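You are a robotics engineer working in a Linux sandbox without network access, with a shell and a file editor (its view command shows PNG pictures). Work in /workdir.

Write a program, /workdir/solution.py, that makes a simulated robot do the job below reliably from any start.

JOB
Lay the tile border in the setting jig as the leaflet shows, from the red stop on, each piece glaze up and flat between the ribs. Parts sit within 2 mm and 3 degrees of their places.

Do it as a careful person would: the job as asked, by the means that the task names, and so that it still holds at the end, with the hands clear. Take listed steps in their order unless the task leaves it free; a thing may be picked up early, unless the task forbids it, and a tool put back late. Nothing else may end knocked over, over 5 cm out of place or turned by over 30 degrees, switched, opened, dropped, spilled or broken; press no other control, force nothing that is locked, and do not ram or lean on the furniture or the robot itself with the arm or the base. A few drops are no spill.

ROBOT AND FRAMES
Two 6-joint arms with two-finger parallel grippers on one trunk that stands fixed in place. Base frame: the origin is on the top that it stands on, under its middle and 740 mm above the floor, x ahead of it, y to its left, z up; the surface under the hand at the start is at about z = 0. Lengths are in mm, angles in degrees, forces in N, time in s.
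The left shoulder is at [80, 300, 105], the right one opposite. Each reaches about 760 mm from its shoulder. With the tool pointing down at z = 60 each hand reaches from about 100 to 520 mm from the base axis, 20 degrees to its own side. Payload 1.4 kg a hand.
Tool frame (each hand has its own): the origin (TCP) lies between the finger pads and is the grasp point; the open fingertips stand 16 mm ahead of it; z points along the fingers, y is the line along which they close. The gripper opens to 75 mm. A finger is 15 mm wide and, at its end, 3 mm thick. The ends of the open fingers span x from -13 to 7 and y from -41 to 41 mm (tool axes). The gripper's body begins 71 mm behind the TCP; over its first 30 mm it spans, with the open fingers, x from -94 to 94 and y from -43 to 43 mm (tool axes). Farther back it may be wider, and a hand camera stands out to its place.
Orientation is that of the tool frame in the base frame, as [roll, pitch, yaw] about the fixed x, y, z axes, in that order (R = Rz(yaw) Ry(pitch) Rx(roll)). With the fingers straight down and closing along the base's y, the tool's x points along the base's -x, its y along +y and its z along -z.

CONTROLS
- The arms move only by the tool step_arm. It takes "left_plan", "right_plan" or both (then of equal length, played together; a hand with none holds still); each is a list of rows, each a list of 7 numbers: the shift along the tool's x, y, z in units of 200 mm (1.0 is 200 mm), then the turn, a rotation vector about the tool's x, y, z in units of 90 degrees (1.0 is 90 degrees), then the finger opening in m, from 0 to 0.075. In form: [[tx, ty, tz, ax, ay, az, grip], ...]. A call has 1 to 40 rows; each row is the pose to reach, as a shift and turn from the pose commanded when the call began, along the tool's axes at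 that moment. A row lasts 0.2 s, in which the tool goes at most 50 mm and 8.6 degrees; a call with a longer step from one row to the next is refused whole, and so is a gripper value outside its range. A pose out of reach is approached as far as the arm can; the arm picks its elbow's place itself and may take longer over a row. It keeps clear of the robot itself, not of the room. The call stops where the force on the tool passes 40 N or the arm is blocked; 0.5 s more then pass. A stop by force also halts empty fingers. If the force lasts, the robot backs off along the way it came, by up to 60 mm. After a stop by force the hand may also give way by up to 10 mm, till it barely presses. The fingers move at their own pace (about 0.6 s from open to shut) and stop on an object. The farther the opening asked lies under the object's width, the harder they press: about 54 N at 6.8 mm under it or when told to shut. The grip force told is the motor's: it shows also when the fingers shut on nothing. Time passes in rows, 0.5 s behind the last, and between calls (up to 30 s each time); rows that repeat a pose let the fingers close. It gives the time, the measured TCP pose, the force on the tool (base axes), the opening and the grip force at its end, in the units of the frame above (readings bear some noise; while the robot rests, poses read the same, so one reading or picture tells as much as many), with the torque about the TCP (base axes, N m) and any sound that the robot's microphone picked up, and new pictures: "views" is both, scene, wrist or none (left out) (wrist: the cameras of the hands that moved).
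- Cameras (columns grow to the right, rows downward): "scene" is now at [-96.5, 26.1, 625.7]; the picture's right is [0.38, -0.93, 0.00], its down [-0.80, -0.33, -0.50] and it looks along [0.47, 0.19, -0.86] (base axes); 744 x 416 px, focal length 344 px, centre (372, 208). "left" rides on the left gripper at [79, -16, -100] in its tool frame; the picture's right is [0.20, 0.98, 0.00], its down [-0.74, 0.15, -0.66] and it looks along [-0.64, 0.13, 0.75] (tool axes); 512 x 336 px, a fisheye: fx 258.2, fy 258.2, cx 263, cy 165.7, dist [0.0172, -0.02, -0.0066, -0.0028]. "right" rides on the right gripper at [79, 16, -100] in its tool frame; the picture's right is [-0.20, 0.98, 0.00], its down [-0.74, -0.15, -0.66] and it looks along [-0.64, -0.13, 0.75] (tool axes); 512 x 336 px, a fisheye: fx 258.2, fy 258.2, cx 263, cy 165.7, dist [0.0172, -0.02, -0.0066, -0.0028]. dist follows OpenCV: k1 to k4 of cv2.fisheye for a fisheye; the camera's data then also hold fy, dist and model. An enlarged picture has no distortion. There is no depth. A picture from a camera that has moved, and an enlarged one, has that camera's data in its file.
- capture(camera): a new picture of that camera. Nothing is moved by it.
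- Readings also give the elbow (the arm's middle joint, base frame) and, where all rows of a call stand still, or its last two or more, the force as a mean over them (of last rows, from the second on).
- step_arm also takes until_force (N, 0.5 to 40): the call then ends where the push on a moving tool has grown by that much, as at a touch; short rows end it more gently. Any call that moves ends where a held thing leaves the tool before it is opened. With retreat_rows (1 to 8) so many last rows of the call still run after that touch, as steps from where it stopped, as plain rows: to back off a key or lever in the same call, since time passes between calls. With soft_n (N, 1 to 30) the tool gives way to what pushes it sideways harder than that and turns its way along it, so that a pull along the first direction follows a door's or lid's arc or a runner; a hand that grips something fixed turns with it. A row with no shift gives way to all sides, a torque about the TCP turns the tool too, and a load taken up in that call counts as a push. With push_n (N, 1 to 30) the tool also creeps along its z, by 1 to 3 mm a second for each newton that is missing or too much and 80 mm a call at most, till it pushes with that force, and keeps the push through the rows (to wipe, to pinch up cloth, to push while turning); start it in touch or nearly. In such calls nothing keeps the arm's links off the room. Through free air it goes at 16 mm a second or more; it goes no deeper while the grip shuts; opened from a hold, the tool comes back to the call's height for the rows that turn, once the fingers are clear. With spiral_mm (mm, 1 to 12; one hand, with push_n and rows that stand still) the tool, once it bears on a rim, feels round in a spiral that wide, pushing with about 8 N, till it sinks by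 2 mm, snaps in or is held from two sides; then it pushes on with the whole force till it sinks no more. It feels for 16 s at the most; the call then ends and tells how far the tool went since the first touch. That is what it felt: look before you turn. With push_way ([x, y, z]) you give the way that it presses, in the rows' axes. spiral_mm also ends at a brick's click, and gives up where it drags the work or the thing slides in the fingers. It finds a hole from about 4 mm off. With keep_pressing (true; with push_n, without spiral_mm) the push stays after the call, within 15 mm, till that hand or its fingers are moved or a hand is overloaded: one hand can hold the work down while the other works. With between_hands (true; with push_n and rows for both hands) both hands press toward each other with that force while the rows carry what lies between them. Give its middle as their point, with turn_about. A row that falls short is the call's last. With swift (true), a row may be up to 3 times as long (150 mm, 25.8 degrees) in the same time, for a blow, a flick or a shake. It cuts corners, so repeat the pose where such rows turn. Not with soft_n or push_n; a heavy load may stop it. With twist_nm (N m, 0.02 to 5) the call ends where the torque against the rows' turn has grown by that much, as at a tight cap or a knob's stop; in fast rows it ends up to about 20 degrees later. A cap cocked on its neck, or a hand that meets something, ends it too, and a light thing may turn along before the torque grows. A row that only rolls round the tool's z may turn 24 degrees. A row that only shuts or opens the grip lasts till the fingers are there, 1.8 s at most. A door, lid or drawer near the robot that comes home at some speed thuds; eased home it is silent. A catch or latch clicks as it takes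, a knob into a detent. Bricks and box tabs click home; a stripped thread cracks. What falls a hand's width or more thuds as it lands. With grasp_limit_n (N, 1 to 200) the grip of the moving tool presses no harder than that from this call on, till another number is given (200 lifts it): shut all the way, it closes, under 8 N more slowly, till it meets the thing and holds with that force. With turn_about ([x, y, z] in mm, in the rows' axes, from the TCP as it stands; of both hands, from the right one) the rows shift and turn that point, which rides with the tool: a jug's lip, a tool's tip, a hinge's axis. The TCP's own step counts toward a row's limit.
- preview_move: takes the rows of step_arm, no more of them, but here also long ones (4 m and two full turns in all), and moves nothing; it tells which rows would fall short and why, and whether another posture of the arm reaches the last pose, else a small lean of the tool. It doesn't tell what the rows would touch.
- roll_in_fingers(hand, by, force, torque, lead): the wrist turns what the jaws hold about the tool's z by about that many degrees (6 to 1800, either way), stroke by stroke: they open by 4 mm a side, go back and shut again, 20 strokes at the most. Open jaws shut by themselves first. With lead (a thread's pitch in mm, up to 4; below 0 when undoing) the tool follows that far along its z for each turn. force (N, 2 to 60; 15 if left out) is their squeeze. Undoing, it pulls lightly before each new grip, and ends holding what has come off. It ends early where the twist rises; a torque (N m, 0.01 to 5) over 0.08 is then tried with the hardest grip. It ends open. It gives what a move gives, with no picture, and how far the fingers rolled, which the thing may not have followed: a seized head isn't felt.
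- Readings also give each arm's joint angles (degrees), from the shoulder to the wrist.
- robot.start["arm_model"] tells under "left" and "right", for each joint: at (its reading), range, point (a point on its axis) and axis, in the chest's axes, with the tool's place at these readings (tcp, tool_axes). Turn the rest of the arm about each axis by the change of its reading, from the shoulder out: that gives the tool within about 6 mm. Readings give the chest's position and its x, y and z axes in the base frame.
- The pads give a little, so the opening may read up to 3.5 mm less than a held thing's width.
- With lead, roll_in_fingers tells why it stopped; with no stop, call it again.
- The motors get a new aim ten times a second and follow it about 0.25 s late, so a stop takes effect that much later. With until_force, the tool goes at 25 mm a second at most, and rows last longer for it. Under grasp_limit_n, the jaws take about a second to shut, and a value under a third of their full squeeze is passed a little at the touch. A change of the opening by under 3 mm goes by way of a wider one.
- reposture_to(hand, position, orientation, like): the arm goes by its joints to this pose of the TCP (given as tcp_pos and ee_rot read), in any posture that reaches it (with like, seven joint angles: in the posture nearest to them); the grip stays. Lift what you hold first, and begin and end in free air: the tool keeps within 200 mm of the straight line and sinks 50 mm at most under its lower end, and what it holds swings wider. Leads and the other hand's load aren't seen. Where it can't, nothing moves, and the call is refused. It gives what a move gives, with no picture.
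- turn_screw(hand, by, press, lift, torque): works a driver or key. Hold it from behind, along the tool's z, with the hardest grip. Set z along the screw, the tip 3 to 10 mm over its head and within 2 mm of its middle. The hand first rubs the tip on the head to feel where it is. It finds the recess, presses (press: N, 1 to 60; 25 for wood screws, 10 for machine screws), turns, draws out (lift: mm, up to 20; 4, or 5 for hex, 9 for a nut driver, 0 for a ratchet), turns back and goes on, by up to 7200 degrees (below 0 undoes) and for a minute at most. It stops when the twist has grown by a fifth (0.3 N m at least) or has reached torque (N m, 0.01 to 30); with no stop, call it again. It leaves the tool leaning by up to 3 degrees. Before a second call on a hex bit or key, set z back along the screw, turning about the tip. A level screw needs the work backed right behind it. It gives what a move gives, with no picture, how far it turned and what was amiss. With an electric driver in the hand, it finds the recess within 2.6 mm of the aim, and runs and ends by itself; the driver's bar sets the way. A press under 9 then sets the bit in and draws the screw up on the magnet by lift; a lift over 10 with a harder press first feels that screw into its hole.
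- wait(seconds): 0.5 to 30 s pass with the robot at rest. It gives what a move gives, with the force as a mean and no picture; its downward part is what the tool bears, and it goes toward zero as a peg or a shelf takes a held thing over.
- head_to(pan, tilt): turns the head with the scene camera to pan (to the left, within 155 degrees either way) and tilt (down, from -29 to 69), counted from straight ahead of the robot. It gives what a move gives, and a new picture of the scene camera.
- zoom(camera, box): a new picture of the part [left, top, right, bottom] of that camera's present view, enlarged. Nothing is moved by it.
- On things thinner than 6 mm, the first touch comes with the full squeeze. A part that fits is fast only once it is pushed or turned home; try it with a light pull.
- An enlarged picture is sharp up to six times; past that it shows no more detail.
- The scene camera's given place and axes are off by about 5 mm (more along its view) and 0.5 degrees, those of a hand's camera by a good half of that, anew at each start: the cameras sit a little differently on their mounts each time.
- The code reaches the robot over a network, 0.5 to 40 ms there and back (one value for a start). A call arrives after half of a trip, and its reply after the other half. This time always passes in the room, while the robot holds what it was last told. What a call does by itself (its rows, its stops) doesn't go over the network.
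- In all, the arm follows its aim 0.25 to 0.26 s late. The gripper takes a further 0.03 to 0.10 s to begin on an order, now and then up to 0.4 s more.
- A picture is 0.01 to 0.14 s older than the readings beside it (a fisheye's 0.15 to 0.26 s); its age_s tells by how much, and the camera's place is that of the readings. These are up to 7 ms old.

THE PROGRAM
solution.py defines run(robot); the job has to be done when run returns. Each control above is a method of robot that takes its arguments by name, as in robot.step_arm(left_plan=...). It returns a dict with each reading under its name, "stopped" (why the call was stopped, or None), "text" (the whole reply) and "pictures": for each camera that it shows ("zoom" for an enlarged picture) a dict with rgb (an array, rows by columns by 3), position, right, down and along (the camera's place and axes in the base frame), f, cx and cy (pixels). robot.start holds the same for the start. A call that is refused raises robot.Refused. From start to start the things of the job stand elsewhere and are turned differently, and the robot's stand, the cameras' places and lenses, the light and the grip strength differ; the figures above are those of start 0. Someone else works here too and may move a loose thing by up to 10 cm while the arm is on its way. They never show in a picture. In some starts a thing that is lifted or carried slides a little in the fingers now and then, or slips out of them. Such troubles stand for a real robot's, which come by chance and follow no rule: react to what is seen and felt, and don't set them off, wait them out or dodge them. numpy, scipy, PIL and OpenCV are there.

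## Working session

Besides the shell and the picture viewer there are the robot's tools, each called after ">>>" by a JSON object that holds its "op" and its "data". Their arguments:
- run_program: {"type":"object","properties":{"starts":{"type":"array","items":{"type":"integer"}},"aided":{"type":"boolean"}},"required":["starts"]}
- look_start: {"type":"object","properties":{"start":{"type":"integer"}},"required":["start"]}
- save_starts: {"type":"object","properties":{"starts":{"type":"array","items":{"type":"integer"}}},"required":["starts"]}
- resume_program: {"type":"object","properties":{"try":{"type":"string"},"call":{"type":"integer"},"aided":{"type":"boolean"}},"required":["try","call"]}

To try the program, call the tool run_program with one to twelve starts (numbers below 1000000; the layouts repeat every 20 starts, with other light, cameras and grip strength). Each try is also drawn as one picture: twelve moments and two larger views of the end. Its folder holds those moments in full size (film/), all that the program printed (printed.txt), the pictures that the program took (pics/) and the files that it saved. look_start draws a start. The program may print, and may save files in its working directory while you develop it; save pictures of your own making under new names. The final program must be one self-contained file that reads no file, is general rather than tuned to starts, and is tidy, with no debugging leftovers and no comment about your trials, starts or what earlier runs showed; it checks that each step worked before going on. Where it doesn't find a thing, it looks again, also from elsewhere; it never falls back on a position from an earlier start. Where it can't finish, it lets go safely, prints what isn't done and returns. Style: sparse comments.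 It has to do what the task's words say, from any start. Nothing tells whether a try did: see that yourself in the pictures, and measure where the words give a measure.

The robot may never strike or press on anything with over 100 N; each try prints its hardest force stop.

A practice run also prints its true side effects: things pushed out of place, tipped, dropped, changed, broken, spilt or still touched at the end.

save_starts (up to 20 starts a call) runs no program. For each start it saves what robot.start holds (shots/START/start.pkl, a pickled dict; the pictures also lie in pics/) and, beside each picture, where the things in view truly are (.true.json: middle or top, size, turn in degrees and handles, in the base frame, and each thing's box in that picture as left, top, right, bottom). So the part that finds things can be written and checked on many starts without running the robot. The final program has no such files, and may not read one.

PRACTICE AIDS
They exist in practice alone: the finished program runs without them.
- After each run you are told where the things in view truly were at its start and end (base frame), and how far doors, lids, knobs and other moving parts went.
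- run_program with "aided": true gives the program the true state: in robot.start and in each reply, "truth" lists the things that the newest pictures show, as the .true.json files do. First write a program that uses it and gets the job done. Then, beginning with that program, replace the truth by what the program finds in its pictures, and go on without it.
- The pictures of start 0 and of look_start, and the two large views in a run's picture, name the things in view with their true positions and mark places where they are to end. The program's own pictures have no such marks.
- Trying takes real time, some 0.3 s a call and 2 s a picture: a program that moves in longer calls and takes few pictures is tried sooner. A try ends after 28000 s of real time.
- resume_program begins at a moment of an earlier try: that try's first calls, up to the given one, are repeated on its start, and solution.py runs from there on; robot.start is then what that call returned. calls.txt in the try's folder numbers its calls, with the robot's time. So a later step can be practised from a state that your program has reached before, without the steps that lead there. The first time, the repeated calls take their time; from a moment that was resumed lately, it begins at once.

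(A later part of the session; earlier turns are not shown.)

```bash
cd /workdir && cat src/d_scene.py src/e_plan.py
```

```text
# ---------------------------------------------------------------- finding things with the head camera

# Logarithms of red, green and blue relative to the wooden top.
GLAZES = {"blue": (-1.5, -1.05, -0.45), "orange": (0, -0.48, -0.97), "green": (-0.26, 0, 0), "white": (0.08, 0.22, 0.45),
          "grey": (-0.2, -0.12, 0.05), "bare": (-0.2, -0.35, -0.45)}
TRAY = (-0.52, -0.41, -0.18)


@dataclass(eq=False)
class Piece:
    colour: str
    form: str
    pose: np.ndarray
    askew: bool = False
    relayed: bool = False

    @property
    def size(self):
        return SIZE[self.form]

    @property
    def kind(self):
        return self.colour, self.form

    def __str__(self):
        return f"{self.colour} {self.form}"


def raster(xs, ys, z=0.0):
    return np.stack(np.meshgrid(xs, ys, [z]), -1)[:, :, 0].astype(float)


def chroma(tint):
    return tint - np.mean(tint, axis=-1, keepdims=True)


def colour_distance(tint, reference):
    d = tint - np.asarray(reference)
    return np.hypot(norm(chroma(d), axis=-1), 0.5 * d.mean(-1))


def balance(views):
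    """Gives each view a tint: the logarithm of its colours, less that of the wooden top under the light there."""
    table, samples = raster(np.arange(80, 500, 8), np.arange(-700, 700, 8)), []
    for view in views:
        view.tint, pixels = np.log(view.rgb + 6), view.project(table)
        values, inside = view.sample(view.tint, pixels)
        samples.append((pixels[inside], values[inside]))
    values = np.concatenate([v for _, v in samples])
    values = values[values.mean(1) > np.percentile(values.mean(1), 30)]
    warmth = values[:, 0] - values[:, 2]
    wood = np.median(values[warmth > np.median(warmth)], 0)
    for view, (pixels, values) in zip(views, samples):
        def terms(p):
            return np.dstack([np.ones(p.shape[:-1]), p / view.rgb.shape[1::-1] - 0.5])
        light, A = np.zeros((3, 3)), terms(pixels[None])[0]
        for limit in (0.6, 0.3, 0.2, 0.15):
            off = values - A @ light - wood
            use = (norm(chroma(off), axis=1) < 0.07) & (abs(off.mean(1)) < limit)
            light = np.linalg.solve(A[use].T @ A[use] + np.eye(3), A[use].T @ (values[use] - wood))
        everywhere = raster(np.arange(view.rgb.shape[1]), np.arange(view.rgb.shape[0]))[..., :2]
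        view.tint = (view.tint - wood - terms(everywhere) @ light).astype(np.float32)


def facing(views, T):
    """The views, the one with T nearest to its middle first."""
    return sorted(views, key=lambda view: abs(view.project(T[:3, 3]) / view.rgb.shape[1::-1] - 0.5).max())


def tint_at(views, X):
    """The tint at the points X in the first view that shows them, else nan."""
    result = np.full(X.shape, np.nan)
    for view in views[::-1]:
        values, inside = view.sample(view.tint, view.project(X))
        result[inside] = values[inside]
    return result


def scan(view, image, height, cell, angles, rate, least):
    """Local maxima of rate(picture) over flat poses, where picture is the image seen from above, turned by each angle."""
    eye, axis = view.pose[:3, 3], view.pose[:3, :3] @ np.r_[(np.array(image.shape[1::-1]) / 2 - view.centre) / view.f, 1]
    middle, n = eye + axis * (height - eye[2]) / axis[2], int(500 / cell)
    camera = np.array([[view.f, 0, view.centre[0] - 0.5], [0, view.f, view.centre[1] - 0.5], [0, 0, 1]])
    peaks = []
    for angle in angles:
        frame = flat_pose(*middle, angle) @ shift(-n * cell, -n * cell)
        homography = camera @ (inv(view.pose) @ frame)[:3, [0, 1, 3]] * [cell, cell, 1]
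        score = rate(cv2.warpPerspective(image, homography, (2 * n, 2 * n), flags=cv2.INTER_LINEAR | cv2.WARP_INVERSE_MAP))
        for row, column in np.argwhere((score > least) & (score >= cv2.dilate(score, np.ones((9, 9))))):
            T = frame @ shift(column * cell, row * cell)
            if 20 < T[0, 3] < 580 and abs(T[1, 3]) < 800:
                peaks.append((score[row, column], T))
    return peaks


def strongest(peaks, apart):
    kept = []
    for peak in sorted(peaks, key=lambda peak: -peak[0]):
        if all(norm(peak[1][:2, 3] - other[1][:2, 3]) > apart for other in kept):
            kept.append(peak)
    return kept


def patch_mean(picture, cell, length, width):
    return cv2.blur(picture, (int(length / cell) | 1, int(width / cell) | 1))


def moved(picture, cell, x, y):
    """For each pixel, the value at (x, y) from it."""
    return np.roll(picture, (-round(y / cell), -round(x / cell)), (0, 1))


def find_jig(views, laid):
    def rate(picture):
        yellow, red = cv2.split(picture)
        sides, ends = patch_mean(yellow, 4, 300, 4), patch_mean(yellow, 4, 4, 80)
        frame = sum(moved(sides, 4, 0, s * 47) - moved(sides, 4, 0, s * 60) + 0.5 * moved(ends, 4, s * 157, 0) for s in (-1, 1))
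        return np.minimum(frame / 3, 0.5) * np.minimum(0.3 + moved(patch_mean(red, 4, 4, 70), 4, -166, 0), 1)

    peaks, shape = [], JigShape(laid)
    for view in views:
        r, g, b = np.moveaxis(view.tint, -1, 0)
        marks = np.clip(np.dstack([g - b - 0.1, r - g - 0.3]) * 2.5, 0, 1)
        peaks += scan(view, cv2.GaussianBlur(marks, (0, 0), 2), JIG_FLOOR + 6, 4, np.arange(0, 360, 3) * DEG, rate, 0.05)
    fits = [fit(shape, shift(0, 0, -6) @ T, facing(views, T)[:1], spread(4, 0.3, 0.3, 1.5))
            for _, T in strongest(peaks, 60)[:3]]
    best = max(fits, key=Fit.support, default=None)
    return flat_pose(*best.pose[:2, 3], JIG_FLOOR, yaw_of(best.pose)) if best and best.support() > 0.55 else None


def tile_candidates(views, form):
    """Rectangles of the tile's size with an edge on every side and none inside."""
    a, b = SIZE[form][:2]

    def rate(picture):
        across = [np.tanh(np.sqrt(cv2.transform(cv2.Sobel(picture, -1, *order) ** 2, np.ones((1, 3)))) / 1.2)
                  for order in ((1, 0), (0, 1))]
        ends = cv2.dilate(patch_mean(across[0], 2, 1, b - 6), np.ones((1, 2)))
        flanks = cv2.dilate(patch_mean(across[1], 2, a - 6, 1), np.ones((2, 1)))
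        sides = [moved(ends, 2, s * a / 2, 0) for s in (-1, 1)] + [moved(flanks, 2, 0, s * b / 2) for s in (-1, 1)]
        return (np.min(sides, 0) + np.mean(sides, 0)) / 2 - 2 * patch_mean(across[0] + across[1], 2, a - 12, b - 12)

    angles = np.arange(0, 90 if a == b else 180, 7.5) * DEG
    peaks = [peak for view in views for peak in scan(view, 2 * np.exp(view.tint / 2), 15, 2, angles, rate, 0.3)]
    return [(score, form, shift(0, 0, -12) @ T) for score, T in strongest(peaks, 14)[:16]]


def liner_candidates(views):
    """Dark bars of the liner's size."""
    def rate(dark):
        third, flank, end = (patch_mean(dark, 3, *size) for size in ((100, 12), (280, 6), (20, 12)))
        return (np.mean([moved(third, 3, x, 0) for x in (-104, -104, 0, 104, 104)], 0)
                - np.maximum(moved(flank, 3, 0, -27), moved(flank, 3, 0, 27))
                - 0.1 * (moved(end, 3, -172, 0) + moved(end, 3, 172, 0)))

    peaks = [peak for view in views for peak in
             scan(view, np.clip(-0.7 - view.tint.mean(-1), 0, 1), 13, 3, np.arange(0, 180, 3) * DEG, rate, 0.3)]
    return [(score + 1, "liner", shift(0, 0, -11) @ T) for score, T in strongest(peaks, 25)[:6]]


def glaze_colour(views, form, T):
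    a, b, h = SIZE[form]
    share = np.linspace(-0.35, 0.35, 7)
    tint = np.median(tint_at(facing(views, T), apply(T, raster(share * a, share * b, h))), (0, 1))
    return min(GLAZES, key=lambda name: colour_distance(tint, GLAZES[name]))


def along_ray(T, form, eye, height):
    """The pose at another height in which a piece's top shows to the eye at the same place."""
    ray = eye - apply(T, (0, 0, SIZE[form][2]))
    return shift(*ray * (height - T[2, 3]) / ray[2]) @ T


def identify(views, form, T, boxes):
    """The piece that a candidate shows, lying in a tray or on the table; None if the views do not bear it out."""
    a, b = SIZE[form][:2]
    views = facing(views, T)
    eye = views[0].pose[:3, 3]
    X = apply(T, raster(np.arange(-a / 2 - 22, a / 2 + 22, 3), np.arange(-b / 2 - 22, b / 2 + 22, 3))).reshape(-1, 3)
    ring = tint_at(views, X[None])[0][~np.any([hidden_by(*box, eye, X, 5) for box in boxes + [(T, SIZE[form])]], 0)]
    wood, tray = colour_distance(ring, 0), colour_distance(ring, TRAY)
    wood, tray = np.sum(wood < np.minimum(tray, 0.16)), np.sum(tray < np.minimum(wood, 0.22))
    if wood + tray <= 0.52 * len(ring):
        return None
    floor = TRAY_FLOOR if tray > 0.4 * wood else 0
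    sigma = spread(3, 0.1, 0.1, 1.5) * [3, 1, 1, 1, 1, 1] if form == "liner" else spread(2, 0.1, 0.1, 4)
    result = fit(WHOLE[form], along_ray(T, form, eye, floor), views[:1], sigma, boxes=boxes)
    T = flat_pose(*result.pose[:2, 3], floor, yaw_of(result.pose))
    if result.support() < 0.5:
        return None
    return Piece("black" if form == "liner" else glaze_colour(views, form, T), form, T)


def find_pieces(views, jig):
    """The loose pieces, those outside the jig."""
    candidates = liner_candidates(views) + tile_candidates(views, "square") + tile_candidates(views, "narrow")
    pieces = []
    for _, form, T in sorted(candidates, key=lambda candidate: -candidate[0]):
        boxes = [(p.pose, p.size) for p in pieces] + [(shift(0, 0, -JIG_FLOOR) @ jig, JIG_SIZE)]
        if all(box_distance(*box, T[:3, 3]) > 6 for box in boxes):
            pieces += filter(None, [identify(views, form, T, boxes)])
    return pieces


def find_strays(views, kind, jig, known):
    """Rough poses of pieces of that kind that are none of the known ones: they lean on something, or lie on the jig."""
    colour, form = kind
    strays = []
    for _, _, T in liner_candidates(views) if form == "liner" else tile_candidates(views, form):
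        eye = facing(views, T)[0].pose[:3, 3]
        twins = [along_ray(p.pose, form, eye, T[2, 3]) for p in known + strays if p.kind == kind]
        if form != "liner" and glaze_colour(views, form, T) != colour or any(
                box_distance(twin, SIZE[form], corners(T, np.multiply(SIZE[form], 0.5))).max() < 3 for twin in twins):
            continue
        high = along_ray(T, form, eye, JIG_FLOOR + 6)
        pose = high if box_distance(jig, JIG_SIZE, high[:3, 3]) == 0 else along_ray(T, form, eye, 10)
        strays.append(Piece(colour, form, pose, askew=True))
    return strays


def room_on_table(views, lifted):
    """A function that tells how far the bare top extends around points, once those pieces are lifted off it."""
    cell, corner = 4, np.array([-40, -640])
    X = raster(corner[0] + np.arange(130) * cell, corner[1] + np.arange(320) * cell)
    off = np.fmin.reduce([colour_distance(tint_at([view], X), 0) for view in views])
    bare = ndimage.median_filter(off < 0.14, 3)
    for piece in lifted:
        bare |= hidden_by(piece.pose, piece.size, views[0].pose[:3, 3], X.reshape(-1, 3), 8).reshape(bare.shape)
    specks = ndimage.binary_fill_holes(bare) & ~ndimage.binary_dilation(ndimage.binary_opening(~bare, np.ones((5, 5))), iterations=3)
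    room = ndimage.distance_transform_edt(np.pad(bare | specks, 1))[1:-1, 1:-1] * cell
    return lambda points: ndimage.map_coordinates(room, ((points[:, :2] - corner) / cell).T[::-1], order=1)


# ---------------------------------------------------------------- planning

TRAVEL, HIGH = 56, 95
CARRY = {"narrow": 46, "square": 46, "liner": 56, "fallen liner": 56}
GRIP_HEIGHT = {"narrow": 4.0, "square": 4.0, "liner": 9.5}
ROLL = (-23 * DEG, 44 * DEG)
TILTS = np.array([0, 8, -8, 16, -16, 24, -24]) * DEG
HAND = np.array([(x, y, z) for x in (-94, 94) for y in (-43, 43) for z in (-71, -110)])
POSTS, POST_RADII = np.array([(-20, 0, 0), *BASES.values()]), np.array([60, 80, 80])


def post_gap(arm, T):
    """The room that the hand's camera and the wrist have left before they are too near to the robot's posts."""
    parts = apply(T, [arm.estimator.nominal_camera[:3, 3] + [6, 0, 0], inv(TOOL)[:3, 3]])
    return (norm((parts[:, None] - POSTS)[..., :2], axis=-1) - POST_RADII - [[0], [45]]).min()


def liner_gap(pose):
    return (box_distance(pose, SIZE["liner"], POSTS) - POST_RADII).min()


def rolling(pose, grip, way):
    """Tool poses that roll a fallen liner that way about its axis, and one that draws the fingers back from it."""
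    level = tool_over(0, yaw_of(grip @ DOWN), 0)
    poses = [pose @ shift(0, 0, 8) @ turn(0, way * angle) @ level for angle in np.linspace(*ROLL, 12)]
    return poses, poses[-1] @ shift(0, 0, -48)


def lifted(T, height):
    return shift(0, 0, height - T[2, 3]) @ T


def tool_over(height, spin, tilt):
    """The tool with its fingertips at that height over the origin, leaning about the line along which it closes."""
    T = turn(2, spin) @ turn(1, -tilt) @ DOWN @ shift(*-TIP_CORNERS.mean(0))
    return shift(0, 0, height - tip_height(T)) @ T


def finger_room(piece, grip, others):
    """The gap that is free beside the two gripped sides."""
    sides = [(x, y * piece.size[1] / 2, 0) for x in (-12, 0, 12) for y in (-1, 1)]
    points = apply(piece.pose @ turn(2, yaw_of(grip)), sides)
    return min([box_distance(p.pose, p.size, points).min() for p in others if p is not piece], default=99)


class Planner:
    """Keeps hands and liners clear of the robot's own posts, and of whatever stands behind and beside the job."""

    def __init__(self):
        self.outline, self.far, self.rng = np.zeros((1, 3)), 500, np.random.default_rng(0)

    def include(self, points):
        self.outline = np.r_[self.outline, points]
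        self.far = self.outline[:, 0].max()

    def clear(self, arm, T, hold=None, margin=3, gap=-20):
        """Whether the arm reaches T without touching anything; hold is given for a liner in the hand."""
        hand, y = apply(T, HAND), self.outline[:, 1]
        behind = hand[:, 0] > self.far + 35 + 0.3 * hand[:, 2]
        beside = (hand[:, 1] < y.min() - 120) | (hand[:, 1] > y.max() + 120)
        stretched = norm((hand - BASES[arm.side])[:, :2], axis=1) > 465
        if arm.margin(T) < margin or (behind | beside & stretched).any() or post_gap(arm, T) < margin:
            return False
        return hold is None or corners(T @ hold, SIZE["liner"])[:, 0].max() < self.far + 20 and liner_gap(T @ hold) > gap

    def effort(self, arm, form, pose, grip):
        """The cost of gripping or releasing a piece at that pose; infinite if it cannot be done."""
        ends = [pose @ grip, lifted(pose, max(CARRY[form] + 6, pose[2, 3] + 35)) @ grip]
        if not all(self.clear(arm, T, inv(grip) if "liner" in form else None) for T in ends):
            return np.inf
        crowding = [apply(ends[0], HAND)[:, 0].max() - self.far - 20, 25 - post_gap(arm, ends[0]),
                    170 - to_polar(arm.side, ends[0])[1], 20 - liner_gap(pose) if "liner" in form else 0]
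        return 25 / min(arm.margin(T) for T in ends) + np.maximum(crowding, 0).sum() / 5

    def grips(self, arm, piece, others):
        """(cost, grip) for each way in which the arm can pick the piece up."""
        options = []
        for spin, tilt in itertools.product(np.arange(0, 6, np.pi / 2 if piece.form == "square" else np.pi), TILTS):
            grip = tool_over(GRIP_HEIGHT[piece.form], spin, tilt)
            cost = self.effort(arm, piece.form, piece.pose, grip) + (tilt / (8 * DEG)) ** 2
            if cost < np.inf:
                options.append((cost + 3 * max(0, 14 - finger_room(piece, grip, others)), grip))
        return options

    def seat(self, arm, form, grip, start, jig, slot):
        """(cost, the piece's pose in the jig) for the best way round, coming from the tool pose start. The camera sees
        more from the empty side."""
        options = []
        for spin in np.arange(2) * np.pi + (0 if abs(grip[1, 1]) > 0.7 else np.pi / 2):
            pose = shift(*np.multiply(SLOTS[slot], (0.998, 0.99, 1))) @ turn(2, spin)
            swing = abs(to_polar(arm.side, jig @ pose @ grip) - to_polar(arm.side, start))[3]
            extra = swing if form == "liner" else 1.5 * ((pose @ grip)[0, 0] < 0)
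            options.append((self.effort(arm, form, jig @ pose, grip) + extra, pose))
        return min(options, key=lambda option: option[0])

    def direct(self, arm, piece, others, jig, slot):
        """(cost, grip) for each way in which the arm can take the piece to its slot."""
        options = [(cost + self.seat(arm, piece.form, grip, piece.pose @ grip, jig, slot)[0], grip)
                   for cost, grip in self.grips(arm, piece, others)]
        return [option for option in options if option[0] < np.inf]

    def spots(self, piece, room, arms):
        """Poses on the bare table, those handiest for these arms first."""
        axis = np.linspace(-0.5, 0.5, 15)[:, None] * [piece.size[0], 0, 0]
        spots = [flat_pose(x, y, 0, yaw * DEG) for x in range(50, 400, 15) for y in range(-560, 561, 20)
                 for yaw in range(0, 360, 20)]
        spots.sort(key=lambda T: max(abs(norm(T[:2, 3] - BASES[arm.side][:2]) - 290) for arm in arms)
                   + self.rng.uniform(0, 60))
        return itertools.islice((T for T in spots if room(apply(T, axis)).min() > piece.size[1] / 2 + 18), 800)

    def rolling_spot(self, arm, grip, ways, room, boxes):
        """The first of these ways for which there is room to roll the held liner, and the pose to set it down in."""
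        body = np.vstack([HAND * [share, 1, 1] for share in np.linspace(-1, 1, 9)]
                         + [(FINGER + [0, 18, 0]) * [1, sign, 1] for sign in (-1, 1)])
        for way in ways:
            options = []
            for pose in self.spots(arm.held, room, [arm]):
                roll, away = rolling(pose, grip, way)
                X, poses = apply(roll[-1], body), roll[::3] + [roll[-1], away]
                if (all(box_distance(T, size, X[X[:, 2] < T[2, 3] + size[2] + 4]).min() > 12 for T, size in boxes)
                        and all(self.clear(arm, T) for T in poses)):
                    cramped = 12 * (room(X[X[:, 2] < 12]).min() < 8) + 25 / min(map(arm.margin, poses))
                    options.append((self.effort(arm, arm.held.form, pose, grip) + cramped, pose))
            cost, pose = min(options, key=lambda option: option[0], default=(np.inf, None))
            if cost < np.inf:
                return way, pose
        raise Trouble("there is no room to stand the liner up")

    def relay(self, giver, taker, piece, others, room, jig, slot):
        """(cost, grip, pose) for ways to set the piece down on the bare table where the taker can go on with it."""
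        grips, options = self.grips(giver, piece, others), []
        if not grips or not self.grips(taker, Piece(piece.colour, piece.form, jig @ shift(*SLOTS[slot])), []):
            return []
        for pose in self.spots(piece, room, [giver, taker]):
            cost, grip = min(((c + self.effort(giver, piece.form, pose, g), g) for c, g in grips), key=lambda o: o[0])
            onward = cost < np.inf and self.direct(taker, Piece(piece.colour, piece.form, pose), [], jig, slot)
            if onward:
                options.append((cost + min(c for c, _ in onward), grip, pose))
            if len(options) == 25:
                break
        return options

    def route(self, arm, goal):
        """Poses that lead to the goal; by way of others if the direct swing is not clear."""
        hold = arm.hold if arm.held and "liner" in arm.held.form else None
        start, pace = arm.pose(), 0.6 if arm.held else 1
        gap = 0 if hold is None else min(0, liner_gap(start @ hold) - 3, liner_gap(goal @ hold) - 3)
        a, b = to_polar(arm.side, start), to_polar(arm.side, goal)

        def passable(T):
            return self.clear(arm, T, hold, 2, gap) or min(pose_distance(T, end) for end in (start, goal)) < 12

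        def length(vias):
            return sum(norm((d - c) * [300, 1, 1, 100, 0, 0]) + 40 for c, d in zip([a] + vias, vias + [b]))

        for count in (0, 400, 1500):
            detours = [[]]
            for _ in range(count):
                detours.append([a + (b - a) * s for s in np.sort(self.rng.uniform(0, 1, self.rng.integers(1, 4)))])
                for via in detours[-1]:
                    via[[0, 3]] += self.rng.normal(size=2) * [0.3, 0.5]
                    via[1] = self.rng.uniform(190, 400)
            for vias in sorted(detours, key=length):
                if all(passable(from_polar(arm.side, via)) for via in vias):
                    poses = [T for c, d in zip([a] + vias, vias + [b]) for T in arc(arm.side, c, d, pace)]
                    if all(map(passable, poses)):
                        return poses
        raise Trouble("there is no clear way for the hand")

    def side_view(self, arm, pose, height):
        """A tool pose over a piece, from which the camera sees it from another side than it does now."""
        seen_from = arm.pose()
        for tilt, spin in itertools.product(TILTS, np.array([90, -90, 120, -120, 60, -60, 40, -40]) * DEG):
            T = shift(*pose[:2, 3]) @ tool_over(height, yaw_of(seen_from @ DOWN) + spin, tilt)
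            if self.clear(arm, T) and abs(to_polar(arm.side, T)[3] - to_polar(arm.side, seen_from)[3]) < np.pi:
                return T
        raise Trouble("the piece cannot be seen from the side")

    def top_view(self, arm, pose, grip, height):
        """A tool pose over a piece, turned as for the grip, with the camera in line with the piece."""
        for share, ahead, tilt in itertools.product((1, 0.5, 0), (0, 25, -25, 50, -50), TILTS):
            frame = flat_pose(*pose[:2, 3], 0, yaw_of(pose @ grip @ DOWN))
            T = frame @ shift(ahead, -share * arm.estimator.nominal_camera[1, 3]) @ tool_over(height, 0, tilt)
            if self.clear(arm, T):
                return T
        raise Trouble("the piece cannot be seen from above")

    def leading_end(self, arm, pose):
        """The end of a liner to set down first: that for which the arm has more play while the other one overhangs."""
        return max((1, -1), key=lambda end: arm.margin(pose @ shift(-26 * end) @ turn(1, 3 * DEG * end) @ inv(arm.hold)))

    def probe(self, arm, pose, end):
        """A place along a liner's top, as near to that end as the arm reaches, and the tool's pose for touching it."""
        here = to_polar(arm.side, arm.pose())[3]
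        for x, tilt in itertools.product(end * np.arange(130, 0, -25), TILTS):
            options = [pose @ shift(x) @ tool_over(SIZE["liner"][2], spin * DEG, tilt) for spin in (0, 90, 180, 270)]
            options = [T for T in options if self.clear(arm, T) and self.clear(arm, shift(0, 0, 15) @ T)]
            if options:
                return x, min(options, key=lambda T: abs(to_polar(arm.side, T)[3] - here))
        raise Trouble("the liner is out of reach")

    def viewpoints(self, arm, jig, count):
        """Tool poses, as unlike each other as can be, from which the hand camera sees the jig well."""
        options = []
        for _ in range(4000):
            tilt, distance = self.rng.uniform(-10, 35), self.rng.uniform(170, 360)
            frame = jig @ shift(self.rng.uniform(-110, 110)) @ turn(2, self.rng.uniform(-np.pi, np.pi))
            T = frame @ turn(1, -tilt * DEG) @ turn(0, self.rng.uniform(-8, 8) * DEG) @ DOWN @ shift(0.4 * distance - 79, 0, 100 - 0.92 * distance)
            if T[2, 3] > 90 and self.clear(arm, shift(15) @ T, margin=6) and self.clear(arm, T, margin=6):
                options.append((arm.estimator.joints_for(T) * [2, 2, 2, 2, 2, 1], distance / 120 + abs(tilt) / 50, T))
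        chosen = []
        while options and len(chosen) < count:
            chosen.append(max(options, key=lambda o: min([norm(o[0] - c[0]) for c in chosen], default=0) - o[1]))
            options = [o for o in options if o is not chosen[-1]]
        return [T for _, _, T in chosen]
```

```bash
cd /workdir && cat src/f_job.py
```

```text
# ---------------------------------------------------------------- the job

PARK = np.array([130 * DEG, 350, 130, 0, 0, 0])
FINGER_FLOOR = {"narrow": 5.5, "square": 5.5, "liner": 12.7}


def misfit(form, T, slot):
    """How far the corners of a piece, posed in the jig's frame, are off their places: sideways and upward."""
    quarter = np.pi / 2 if form == "square" else np.pi
    home = shift(*SLOTS[slot]) @ turn(2, np.round(yaw_of(T) / quarter) * quarter)
    d = corners(T, SIZE[form]) - corners(home, SIZE[form])
    return abs(d[:, :2]).max(), d[:, 2].max()


def levelled(T, height):
    return flat_pose(*T[:2, 3], height, yaw_of(T))


def sloped(pose, places, heights):
    """The pose of a liner whose top was felt at these places along it, higher by these heights than in the given pose."""
    slope, height = np.polyfit(places, heights, 1) if len(places) > 1 else (0, heights[0])
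    return pose @ shift(0, 0, height) @ turn(1, -np.arctan(slope))


class Job:
    def __init__(self, robot):
        self.robot, self.arms, self.planner = robot, [Arm(robot, side) for side in BASES], Planner()
        self.laid, self.pieces, self.calibrated, self.doubts = {}, [], set(), []
        self.jig = self.origin = self.views = None
        self.rng, self.setbacks, self.fresh, self.detour = np.random.default_rng(0), 0, False, False

    # ------------------------------------------------------------ getting about and looking round

    def swing(self, arm, goal):
        for _ in range(2):
            arm.resume()
            if arm.follow(self.planner.route(arm, goal)):
                return
            if arm.held:
                arm.check_hold()
        raise Trouble("the hand met something on its way")

    def park(self, arm):
        goal = PARK * [np.sign(BASES[arm.side][1]), 1, 1, 1, 1, 1]
        if abs(to_polar(arm.side, arm.pose())[0] - goal[0]) > 10 * DEG:
            arm.rise(HIGH if arm.margin(lifted(arm.pose(), HIGH + TIP)) > 2 else TRAVEL)
            self.swing(arm, from_polar(arm.side, goal))

    def go(self, arm, goal):
        """Swings the hand to the goal while the other arm stands aside."""
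        for other in self.arms:
            if other is not arm:
                self.park(other)
        self.swing(arm, goal)

    def close_up(self, scene, point):
        """An enlarged part of the head camera's view, around that point."""
        size = np.array(scene.rgb.shape[1::-1])
        half = size / 2 * scene.f / 700
        middle = np.clip(scene.project(point), half, size - half)
        box = np.clip(np.r_[middle - half, middle + half], 0, np.tile(size, 2))
        return View(self.robot.zoom(camera="scene", box=box.tolist())["pictures"]["zoom"])

    def everything(self):
        return self.pieces + [Piece(*BORDER[slot], self.jig @ T) for slot, T in self.laid.items()]

    def missing(self):
        return [slot for slot in range(len(BORDER)) if slot not in self.laid]

    def offset(self, arm):
        """The shift from where the head camera sees things to where this arm finds them."""
        return shift() if arm.jig is None else shift(*(arm.jig - self.jig)[:2, 3])

    def failures_at(self, piece):
        return sum(norm(place - piece.pose[:2, 3]) < 20 for place in self.doubts)

    def room(self, piece):
        return room_on_table(self.views, [piece] if piece.pose[2, 3] < 2 and self.fresh else [])

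    def survey(self):
        for arm in self.arms:
            self.park(arm)
        self.views, aside = [], self.rng.uniform(-3, 3, 2) * min(self.setbacks, 2)
        for pan, points in ((24, [(290, 510), (290, 170)]), (-24, [(290, -510), (290, -170), (110, 0)])):
            scene = View(self.robot.head_to(pan=float(pan + aside[0]), tilt=float(55 + aside[1]))["pictures"]["scene"])
            self.views += [self.close_up(scene, (*point, 10)) for point in points]
        balance(self.views)
        jig = find_jig(self.views, self.laid)
        if jig is None:
            raise Trouble("the jig is not in sight")
        if self.jig is None or pose_distance(self.jig, jig) > 5:
            for arm in self.arms:
                arm.jig = None
        self.jig, self.pieces, self.fresh = jig, find_pieces(self.views, jig), True
        for piece in self.pieces:
            piece.askew = self.failures_at(piece) in (1, 2)
        kind = BORDER[self.missing()[0]]
        if sum(p.kind == kind for p in self.everything()) < BORDER.count(kind):
            self.pieces += [p for p in find_strays(self.views, kind, jig, self.everything()) if self.failures_at(p) < 3][:1]
        self.planner.include(np.vstack([corners(p.pose, p.size) for p in self.pieces if p.kind in BORDER and not p.askew]
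                                       + [corners(jig, JIG_SIZE)]))

    def calibrate(self, arm):
        """Looks at the jig from several sides, which shows how the arm's readings err."""
        arm.estimator = Estimator(arm.side, arm.estimator.nominal_camera)
        arm.estimator.aim(self.jig, 7, 0.3, 1.5)
        arm.grip, views, misses = OPEN, [], 0
        for T in self.planner.viewpoints(arm, self.jig, 9):
            self.go(arm, T)
            view = arm.look()
            sight = apply(inv(self.jig), view.pose[:3, 3] - view.pose[:3, 2] * view.pose[2, 3] / view.pose[2, 2])
            if arm.measure(view, JigShape(self.laid), (np.clip(sight[0], -110, 110), 0, 0), 0.65 if views else 0.7):
                views.append(view)
            else:
                misses += 1
            if len(views) == 6 or misses == 4:
                break
        if len(views) < 6 or not arm.locate_camera(views):
            raise Trouble(f"the {arm.side} arm could not be calibrated")
        arm.jig = arm.estimator.target()
        self.calibrated.add(arm)

    # ------------------------------------------------------------ picking up and setting down

    def sight_tile(self, arm, piece, touching=False):
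        view = arm.look()
        if touching and not arm.note_touch():
            raise Trouble(f"the fingers met something beside the {piece}")
        if not arm.measure(view, SHAPES[piece.form], (0, 0, 0), 0.4 if touching else 0.55):
            raise Trouble(f"the {piece} is not where it was")
        return arm.estimator.target()

    def pick_tile(self, arm, piece, grip):
        """The fingertips first feel for the surface beside the tile, since one picture gives no depth."""
        self.go(arm, lifted(piece.pose, TRAVEL - GRIP_HEIGHT[piece.form]) @ grip)
        arm.estimator.aim(piece.pose, 7, 2, 3)
        floor = shift(0, 0, -GRIP_HEIGHT[piece.form]) @ self.sight_tile(arm, piece) @ grip
        arm.grip = piece.size[1] + 8
        if not arm.settle(shift(0, 0, piece.size[2] + 6) @ floor, 1.2, 20) or arm.touch(floor) > 7:
            raise Trouble(f"the fingers met something beside the {piece}")
        self.grasp(arm, piece, self.sight_tile(arm, piece, touching=True), grip)

    def locate_tile(self, arm, piece, grip):
        """The pose of a tile that lies askew, from two sides; the head camera has told the ray that it lies on."""
        self.go(arm, self.planner.top_view(arm, piece.pose, grip, HIGH))
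        views = [arm.look()]
        self.go(arm, self.planner.side_view(arm, piece.pose, HIGH))
        views.append(arm.look())
        eye = facing(self.views, piece.pose)[0].pose[:3, 3]
        best = max((fit(SHAPES[piece.form], along_ray(piece.pose, piece.form, eye, height), views,
                        spread(4, 4, 10, 6), search=3) for height in range(2, 44, 6)), key=Fit.support)
        if best.support() < 0.6:
            raise Trouble(f"the {piece} cannot be made out")
        return best.pose

    def locate_liner(self, arm, piece, grip):
        """The camera looks straight down on the liner, so that its height does not matter, and the fingertips feel that."""
        pose, height = levelled(piece.pose, piece.pose[2, 3]), HIGH if piece.askew else TRAVEL
        sigma = np.array([0.1, 12, 12, 0.01, 0.05, 0.04] if piece.askew else [0.1, 8, 4, 0.01, 0.01, 0.03])
        for _ in range(3):
            self.go(arm, self.planner.top_view(arm, pose, grip, height))
            view = arm.look()
            best = max((fit(SHAPES[form], pose, [view], sigma, search=3) for form in ("liner", "fallen liner")), key=Fit.support)
            if best.support() < 0.55:
                raise Trouble(f"the {piece} is not where it was")
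            pose = levelled(best.pose, pose[2, 3])
            if abs(apply(inv(pose), view.pose[:3, 3])[1]) < 12:
                break
        above = 50 - pose[2, 3] if piece.askew else 8
        top = shift(0, 0, piece.size[2] - GRIP_HEIGHT["liner"]) @ grip
        places = [x for x in (-50, 50) if piece.askew and self.planner.clear(arm, pose @ shift(x, 0, above) @ top)] + [0]
        arm.grip, heights = 1, []
        for x in places:
            self.go(arm, pose @ shift(x, 0, above + 4) @ top)
            arm.settle(pose @ shift(x, 0, above + 4) @ top, 1.5, 0, 4)
            heights.append(arm.touch(lifted(pose, -6) @ shift(x) @ top, pose[2, 3] + 6 + above) - pose[2, 3] - 6)
            arm.rise(pose[2, 3] + piece.size[2] + (above + 4 if x else heights[-1] + 8))
        if min(heights) + pose[2, 3] < -12:
            raise Trouble(f"the {piece} is not where it was")
        return sloped(pose, places, heights)

    def pick_liner(self, arm, piece, grip):
        pose = self.locate_liner(arm, piece, grip)
        arm.set_grip(32)
        self.grasp(arm, piece, pose, grip)

    def stand_up(self, arm, piece, grip):
        """Rolls a fallen liner onto its foot and picks it up again. It shows only then which side was the round one."""
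        boxes = [(p.pose, p.size) for p in self.pieces if p is not piece and p.form == "liner"] + [(shift(0, 0, -14) @ self.jig, JIG_SIZE)]
        room = self.room(piece)
        for way in (1, -1, -1, 1, 1, -1):
            way, spot = self.planner.rolling_spot(arm, inv(arm.hold), (way, -way), room, boxes)
            self.put_down(arm, spot, 30)
            roll, away = rolling(piece.pose, grip, way)
            arm.grip = 34
            arm.settle(shift(0, 0, 14) @ roll[0], 1.5, 20)
            arm.touch(roll[0], 4)
            low = shift(0, 0, arm.pose()[2, 3] - roll[0][2, 3])
            arm.set_grip(0)
            arm.follow([shift(0, 0, min(3 * k, 14)) @ low @ T for k, T in enumerate(roll)])
            arm.touch(shift(0, 0, 3) @ low @ roll[-1], 10)
            low, arm.grip = shift(0, 0, arm.pose()[2, 3] - roll[-1][2, 3] + 2), 36
            arm.move(low @ roll[-1])
            arm.move(low @ away)
            piece.form, arm.grip = "liner", OPEN
            self.pick_liner(arm, piece, grip)
            if piece.form == "liner":
                return
        raise Trouble("the liner does not stand up")

    def take_up(self, arm, piece, pose, grip):
        """Takes a piece whose pose has been measured, with the hand leaning as the piece does."""
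        self.go(arm, lifted(pose, max(pose[2, 3] + 30, TRAVEL)) @ grip)
        arm.grip = piece.size[1] + 10
        arm.settle(pose @ shift(0, 0, piece.size[2] + 3 - GRIP_HEIGHT[piece.form]) @ grip, 1.2, 20)
        self.grasp(arm, piece, pose, grip)

    def grasp(self, arm, piece, pose, grip):
        if not arm.settle(shift(0, 0, 0.3) @ pose @ grip, 0.8, 40, 0.8):
            raise Trouble(f"the fingers met something beside the {piece}")
        slip = to_vector(inv(arm.pose()) @ pose @ grip) * [1, 0, 1, 0, 1, 0]
        arm.held, arm.hold = piece, from_vector(slip) @ inv(grip)
        arm.set_grip(0, grasp_limit_n=45)
        if piece.form == "liner" and arm.opening > 19:
            piece.form, arm.hold = "fallen liner", arm.hold @ shift(0, 0, 6)
        arm.first_hold = arm.hold
        if not arm.holds():
            self.release(arm, TRAVEL, 12)
            raise Trouble(f"the {piece} did not come between the fingers")
        if box_distance(self.jig, JIG_SIZE, pose[:3, 3]) > 0 or self.origin is None:
            self.origin = arm.pose() @ arm.hold

    def release(self, arm, height, gap=7):
        """Opens the fingers a little and draws them up to that height."""
        opening, arm.held = min(max(arm.opening, arm.held.size[1]) + gap, OPEN), None
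        arm.set_grip(opening)
        arm.rise(height)
        arm.grip = OPEN

    def lift(self, arm):
        arm.rise(max(CARRY[arm.held.form], min((arm.pose() @ arm.hold)[2, 3] + 25, 65)))
        arm.check_hold()

    def put_down(self, arm, pose, height=TRAVEL):
        piece = arm.held
        self.lift(arm)
        self.go(arm, lifted(pose, CARRY[piece.form]) @ inv(arm.hold))
        arm.check_hold()
        if piece.form in TOPS:
            with suppress(Trouble):
                arm.sight_held(arm.look())
        goal = pose @ inv(arm.hold)
        if arm.settle(shift(0, 0, 12) @ goal, 1.5, piece.size[0] / 2):
            arm.sink(shift(0, 0, -1) @ goal)
        arm.check_hold()
        piece.pose, piece.askew = levelled(arm.pose() @ arm.hold, pose[2, 3]), False
        self.release(arm, height)

    # ------------------------------------------------------------ laying

    def sight_jig(self, arm, slot, view, hiding):
        """Measures the jig near the slot; hiding is the box of the piece that is not yet laid."""
        guesses = [(self.jig, 8, 2)] if arm.jig is None else [(arm.jig, 1.5, 0.5), (arm.jig, 8, 2)]
        for jig, xy, yaw in guesses:
            arm.estimator.aim(jig, xy, 0.5, yaw)
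            if arm.measure(view, JigShape(self.laid), SLOTS[slot], 0.6, [hiding]):
                arm.jig = arm.estimator.target()
                return
        raise Trouble("the jig is not where it was")

    def inspect(self, arm, slot):
        """Measures the jig and the held piece together."""
        arm.check_hold()
        view = arm.look()
        self.sight_jig(arm, slot, view, (arm.pose() @ arm.hold @ shift(0, 0, -1), np.add(arm.held.size, 2)))
        arm.sight_held(view)

    def aim(self, arm, slot, goal):
        """Brings the held piece to just above the ribs; goal gives the tool's pose for a height of the piece."""
        lever = arm.held.size[0] / 2 + 10
        if not arm.settle(goal(15), 1.0, lever):
            return False
        self.inspect(arm, slot)
        return arm.settle(goal(15), 1.0, lever) and arm.settle(goal(8.5), 0.4, lever, 1.0)

    def insert_tile(self, arm, slot, seat):
        """Brings the held tile down between the ribs; true if it got there and may be let go."""
        def goal(height):
            return arm.jig @ seat @ shift(0, 0, height) @ inv(arm.hold)

        return (self.aim(arm, slot, goal)
                and arm.sink(goal(max(1.0, FINGER_FLOOR[arm.held.form] - tip_height(inv(arm.hold))))) < 1.2)

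    def insert_liner(self, arm, slot, seat, end):
        """Sets one end of the held liner down, weaves it along its channel up to the frame, and lowers the rest."""
        def goal(height, short=26, aside=0, lean=3 * DEG):
            return (arm.jig @ seat @ shift(half - end * short, aside, height) @ turn(1, end * lean) @ shift(-half)
                    @ inv(arm.hold))

        half = end * arm.held.size[0] / 2
        if not self.aim(arm, slot, goal):
            return False
        steps = [goal(-2, 26 - 5 * k, (0, 2, -2, 1.5, -1.5, 0)[min(k, 5)]) for k in range(16)]
        if not arm.slide(steps, end * (arm.jig @ seat)[:3, 0]):
            return False
        along = shift(-(inv(arm.jig @ seat) @ arm.pose() @ arm.hold)[0, 3] + end)
        arm.hold, arm.first_hold = arm.hold @ along, arm.first_hold @ along
        lean = max(2, FINGER_FLOOR["liner"] - tip_height(inv(arm.hold)) + 1) / abs(half)
        for k in range(6):
            moved = arm.move(goal(-1, -3, 0, lean - 0.6 * DEG * k), until_force=TOUCH)
            high = arm.pose()[2, 3] - goal(-1, -3, 0, lean)[2, 3]
            if not moved or high < 1.2:
                break
        return high < 3.5

    def examine(self, arm, slot, form, seat):
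        """The pose in the jig's frame of a tile that was let go there, measured from two sides."""
        views, boxes = [], [(T, SIZE[BORDER[k][1]]) for k, T in self.laid.items()]
        arm.set_grip(OPEN)
        for _ in range(2):
            if views:
                arm.rise(TRAVEL)
                self.go(arm, self.planner.side_view(arm, arm.jig @ seat, TRAVEL + 4))
            views.append(arm.look())
            self.sight_jig(arm, slot, views[-1], (arm.jig @ seat, np.add(SIZE[form], 4)))
            views[-1].pose = inv(arm.jig) @ views[-1].pose
        seated = fit(TOPS[form], seat, views, spread(0.6, 0.4, 0.6, 0.8), boxes=boxes, search=1)
        free = fit(TOPS[form], seat, views, spread(1.5, 1.5, 5, 2), boxes=boxes)
        best = seated if seated.support() > free.support() + 0.04 else free
        if best.support() < 0.6:
            raise Trouble(f"the {form} tile is not in its place")
        return best.pose

    def feel(self, arm, slot, seat):
        """The pose in the jig's frame of a liner that was let go there. The camera sees if it has rolled aside, but its
        gloss hides its height, so the fingertips touch it near both ends."""
        arm.set_grip(OPEN)
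        view = arm.look()
        self.sight_jig(arm, slot, view, (arm.jig @ seat, np.add(SIZE["liner"], 4)))
        view.pose = inv(arm.jig) @ view.pose
        seen = fit(SHAPES["liner"], seat, [view], np.array([0.1, 2.5, 0.3, 0.002, 0.002, 0.002]))
        if seen.support() > 0.6:
            seat = seat @ shift(0, (inv(seat) @ seen.pose)[1, 3])
        arm.rise(TRAVEL + 2)
        arm.grip, places, heights = 1, [], []
        for end in (-1, 1):
            x, T = self.planner.probe(arm, arm.jig @ seat, end)
            self.go(arm, shift(0, 0, 14) @ T)
            arm.settle(shift(0, 0, 10) @ T, 1.5, 0, 4)
            places.append(x)
            heights.append(arm.touch(T))
            arm.rise(TRAVEL + 2)
        arm.grip = OPEN
        if min(heights) < -4:
            raise Trouble("the liner is not in its place")
        return sloped(seat, places, heights)

    def place(self, arm, slot, grip):
        piece, liner = arm.held, arm.held.form == "liner"
        self.lift(arm)
        cost, seat = self.planner.seat(arm, piece.form, inv(arm.hold), arm.pose(), self.jig, slot)
        if cost == np.inf:
            raise Trouble("the slot is out of reach")
        self.go(arm, lifted((self.jig if arm.jig is None else arm.jig) @ seat, CARRY[piece.form]) @ inv(arm.hold))
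        self.inspect(arm, slot)
        first = self.planner.leading_end(arm, arm.jig @ seat)
        for end in (first, -first) * 2:
            arm.rise(JIG_FLOOR + 13)
            if not (self.insert_liner(arm, slot, seat, end) if liner else self.insert_tile(arm, slot, seat)):
                continue
            self.release(arm, JIG_FLOOR + piece.size[2] + 8)
            pose = self.feel(arm, slot, seat) if liner else self.examine(arm, slot, piece.form, seat)
            aside, up = misfit(piece.form, pose, slot)
            if aside < 1.8 and up < (2.8 if liner else 2.2) and pose[2, 3] < (1.8 if liner else 1.4):
                self.laid[slot] = levelled(pose, 0)
                return self.pieces.remove(piece)
            shallow = max(0, FINGER_FLOOR[piece.form] - GRIP_HEIGHT[piece.form] - pose[2, 3])
            self.take_up(arm, piece, arm.jig @ pose, shift(0, 0, shallow) @ grip)
            if piece.form == "fallen liner":
                break
        raise Trouble(f"the {piece} does not go into its place")

    # ------------------------------------------------------------ the course of the job

    def options(self, slot):
        """(cost, arm, piece, grip, spot) for ways to lay the slot's piece (no spot) or to set it down flat and within
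        reach of an arm that can; None if that needs a new look at the table."""
        planner, others = self.planner, self.everything()
        wanted = [p for p in self.pieces if p.kind == BORDER[slot]]
        wanted = [p for p in wanted if p.askew] or wanted
        options = [(cost + 50 * (p.askew or self.detour), arm, p, grip, None) for arm in self.arms for p in wanted
                   for cost, grip in planner.direct(arm, p, others, self.jig, slot)]
        if any(cost < 14 or p.relayed for cost, _, p, _, _ in options):
            return options
        if not self.fresh:
            return None
        return options + [(cost + 6, giver, p, grip, spot) for p in wanted for room in [self.room(p)]
                          for giver, taker in itertools.product(self.arms, repeat=2)
                          for cost, grip, spot in planner.relay(giver, taker, p, others, room, self.jig, slot)]

    def pick(self, arm, piece, grip, spot):
        """Takes the piece; tells the grip, which may have to change for a tile that lies askew."""
        self.doubts.append(piece.pose[:2, 3])
        arm.grip = OPEN
        if piece.askew or piece.relayed or piece.form == "liner":
            piece.pose = self.offset(arm) @ piece.pose
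        if piece.form == "liner":
            self.pick_liner(arm, piece, grip)
            if piece.form == "fallen liner":
                self.stand_up(arm, piece, grip)
        elif piece.askew:
            piece.pose = self.locate_tile(arm, piece, grip)
            grips = [(cost + (0 if spot is None else self.planner.effort(arm, piece.form, spot, g)), g)
                     for cost, g in self.planner.grips(arm, piece, self.everything())]
            cost, grip = min(grips, key=lambda option: option[0], default=(np.inf, None))
            if cost == np.inf:
                raise Trouble(f"the {piece} is out of reach")
            self.take_up(arm, piece, piece.pose, grip)
        else:
            self.pick_tile(arm, piece, grip)
        self.doubts.pop()
        return grip

    def advance(self, slot):
        """Takes the cheapest step toward filling the slot; after setbacks, chance has a say."""
        options = self.options(slot)
        if options is None:
            return self.survey()
        if not options:
            raise Trouble(f"no {' '.join(BORDER[slot])} is in sight and in reach")
        _, arm, piece, grip, spot = min(options, key=lambda option: option[0] + self.rng.uniform(0, 2 * self.setbacks))
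        grip = self.pick(arm, piece, grip, spot)
        self.fresh = False
        if spot is None:
            return self.place(arm, slot, grip)
        self.origin, self.detour = spot, False
        self.put_down(arm, spot)
        piece.pose, piece.relayed = inv(self.offset(arm)) @ piece.pose, True

    def let_go(self):
        for arm in self.arms:
            if arm.holds():
                self.put_down(arm, self.origin)
            arm.held = None

    def fill(self, slot):
        """Works on a slot, with a new look after each setback; true if its piece got laid."""
        self.setbacks, self.doubts, self.detour, unsure = 0, [], False, self.jig is None
        for _ in range(40):
            if slot in self.laid or self.setbacks == 8:
                break
            try:
                if unsure:
                    self.let_go()
                    self.survey()
                    unsure = False
                for arm in self.arms:
                    if arm not in self.calibrated:
                        self.calibrate(arm)
                self.advance(slot)
            except Trouble as trouble:
                print(f"Looking again: {trouble}.")
                unsure, self.setbacks = True, self.setbacks + 1
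                self.detour = self.setbacks % 2 == 0
        return slot in self.laid

    def finish(self):
        """Empties the hands, where they stand if there is no other way, and moves them aside."""
        with suppress(Trouble):
            self.let_go()
        for arm in self.arms:
            if arm.holds():
                arm.sink(shift(0, 0, -(arm.pose() @ arm.hold)[2, 3]) @ arm.pose())
                self.release(arm, HIGH)
            arm.held = None
            with suppress(Trouble):
                self.park(arm)


def run(robot):
    job = Job(robot)
    for slot in range(len(BORDER)):
        if not job.fill(slot):
            break
    job.finish()
    missing = [f"{slot + 1} ({' '.join(BORDER[slot])})" for slot in job.missing()]
    print(f"Not laid: pieces {', '.join(missing)}." if missing else "The border is laid.")
```

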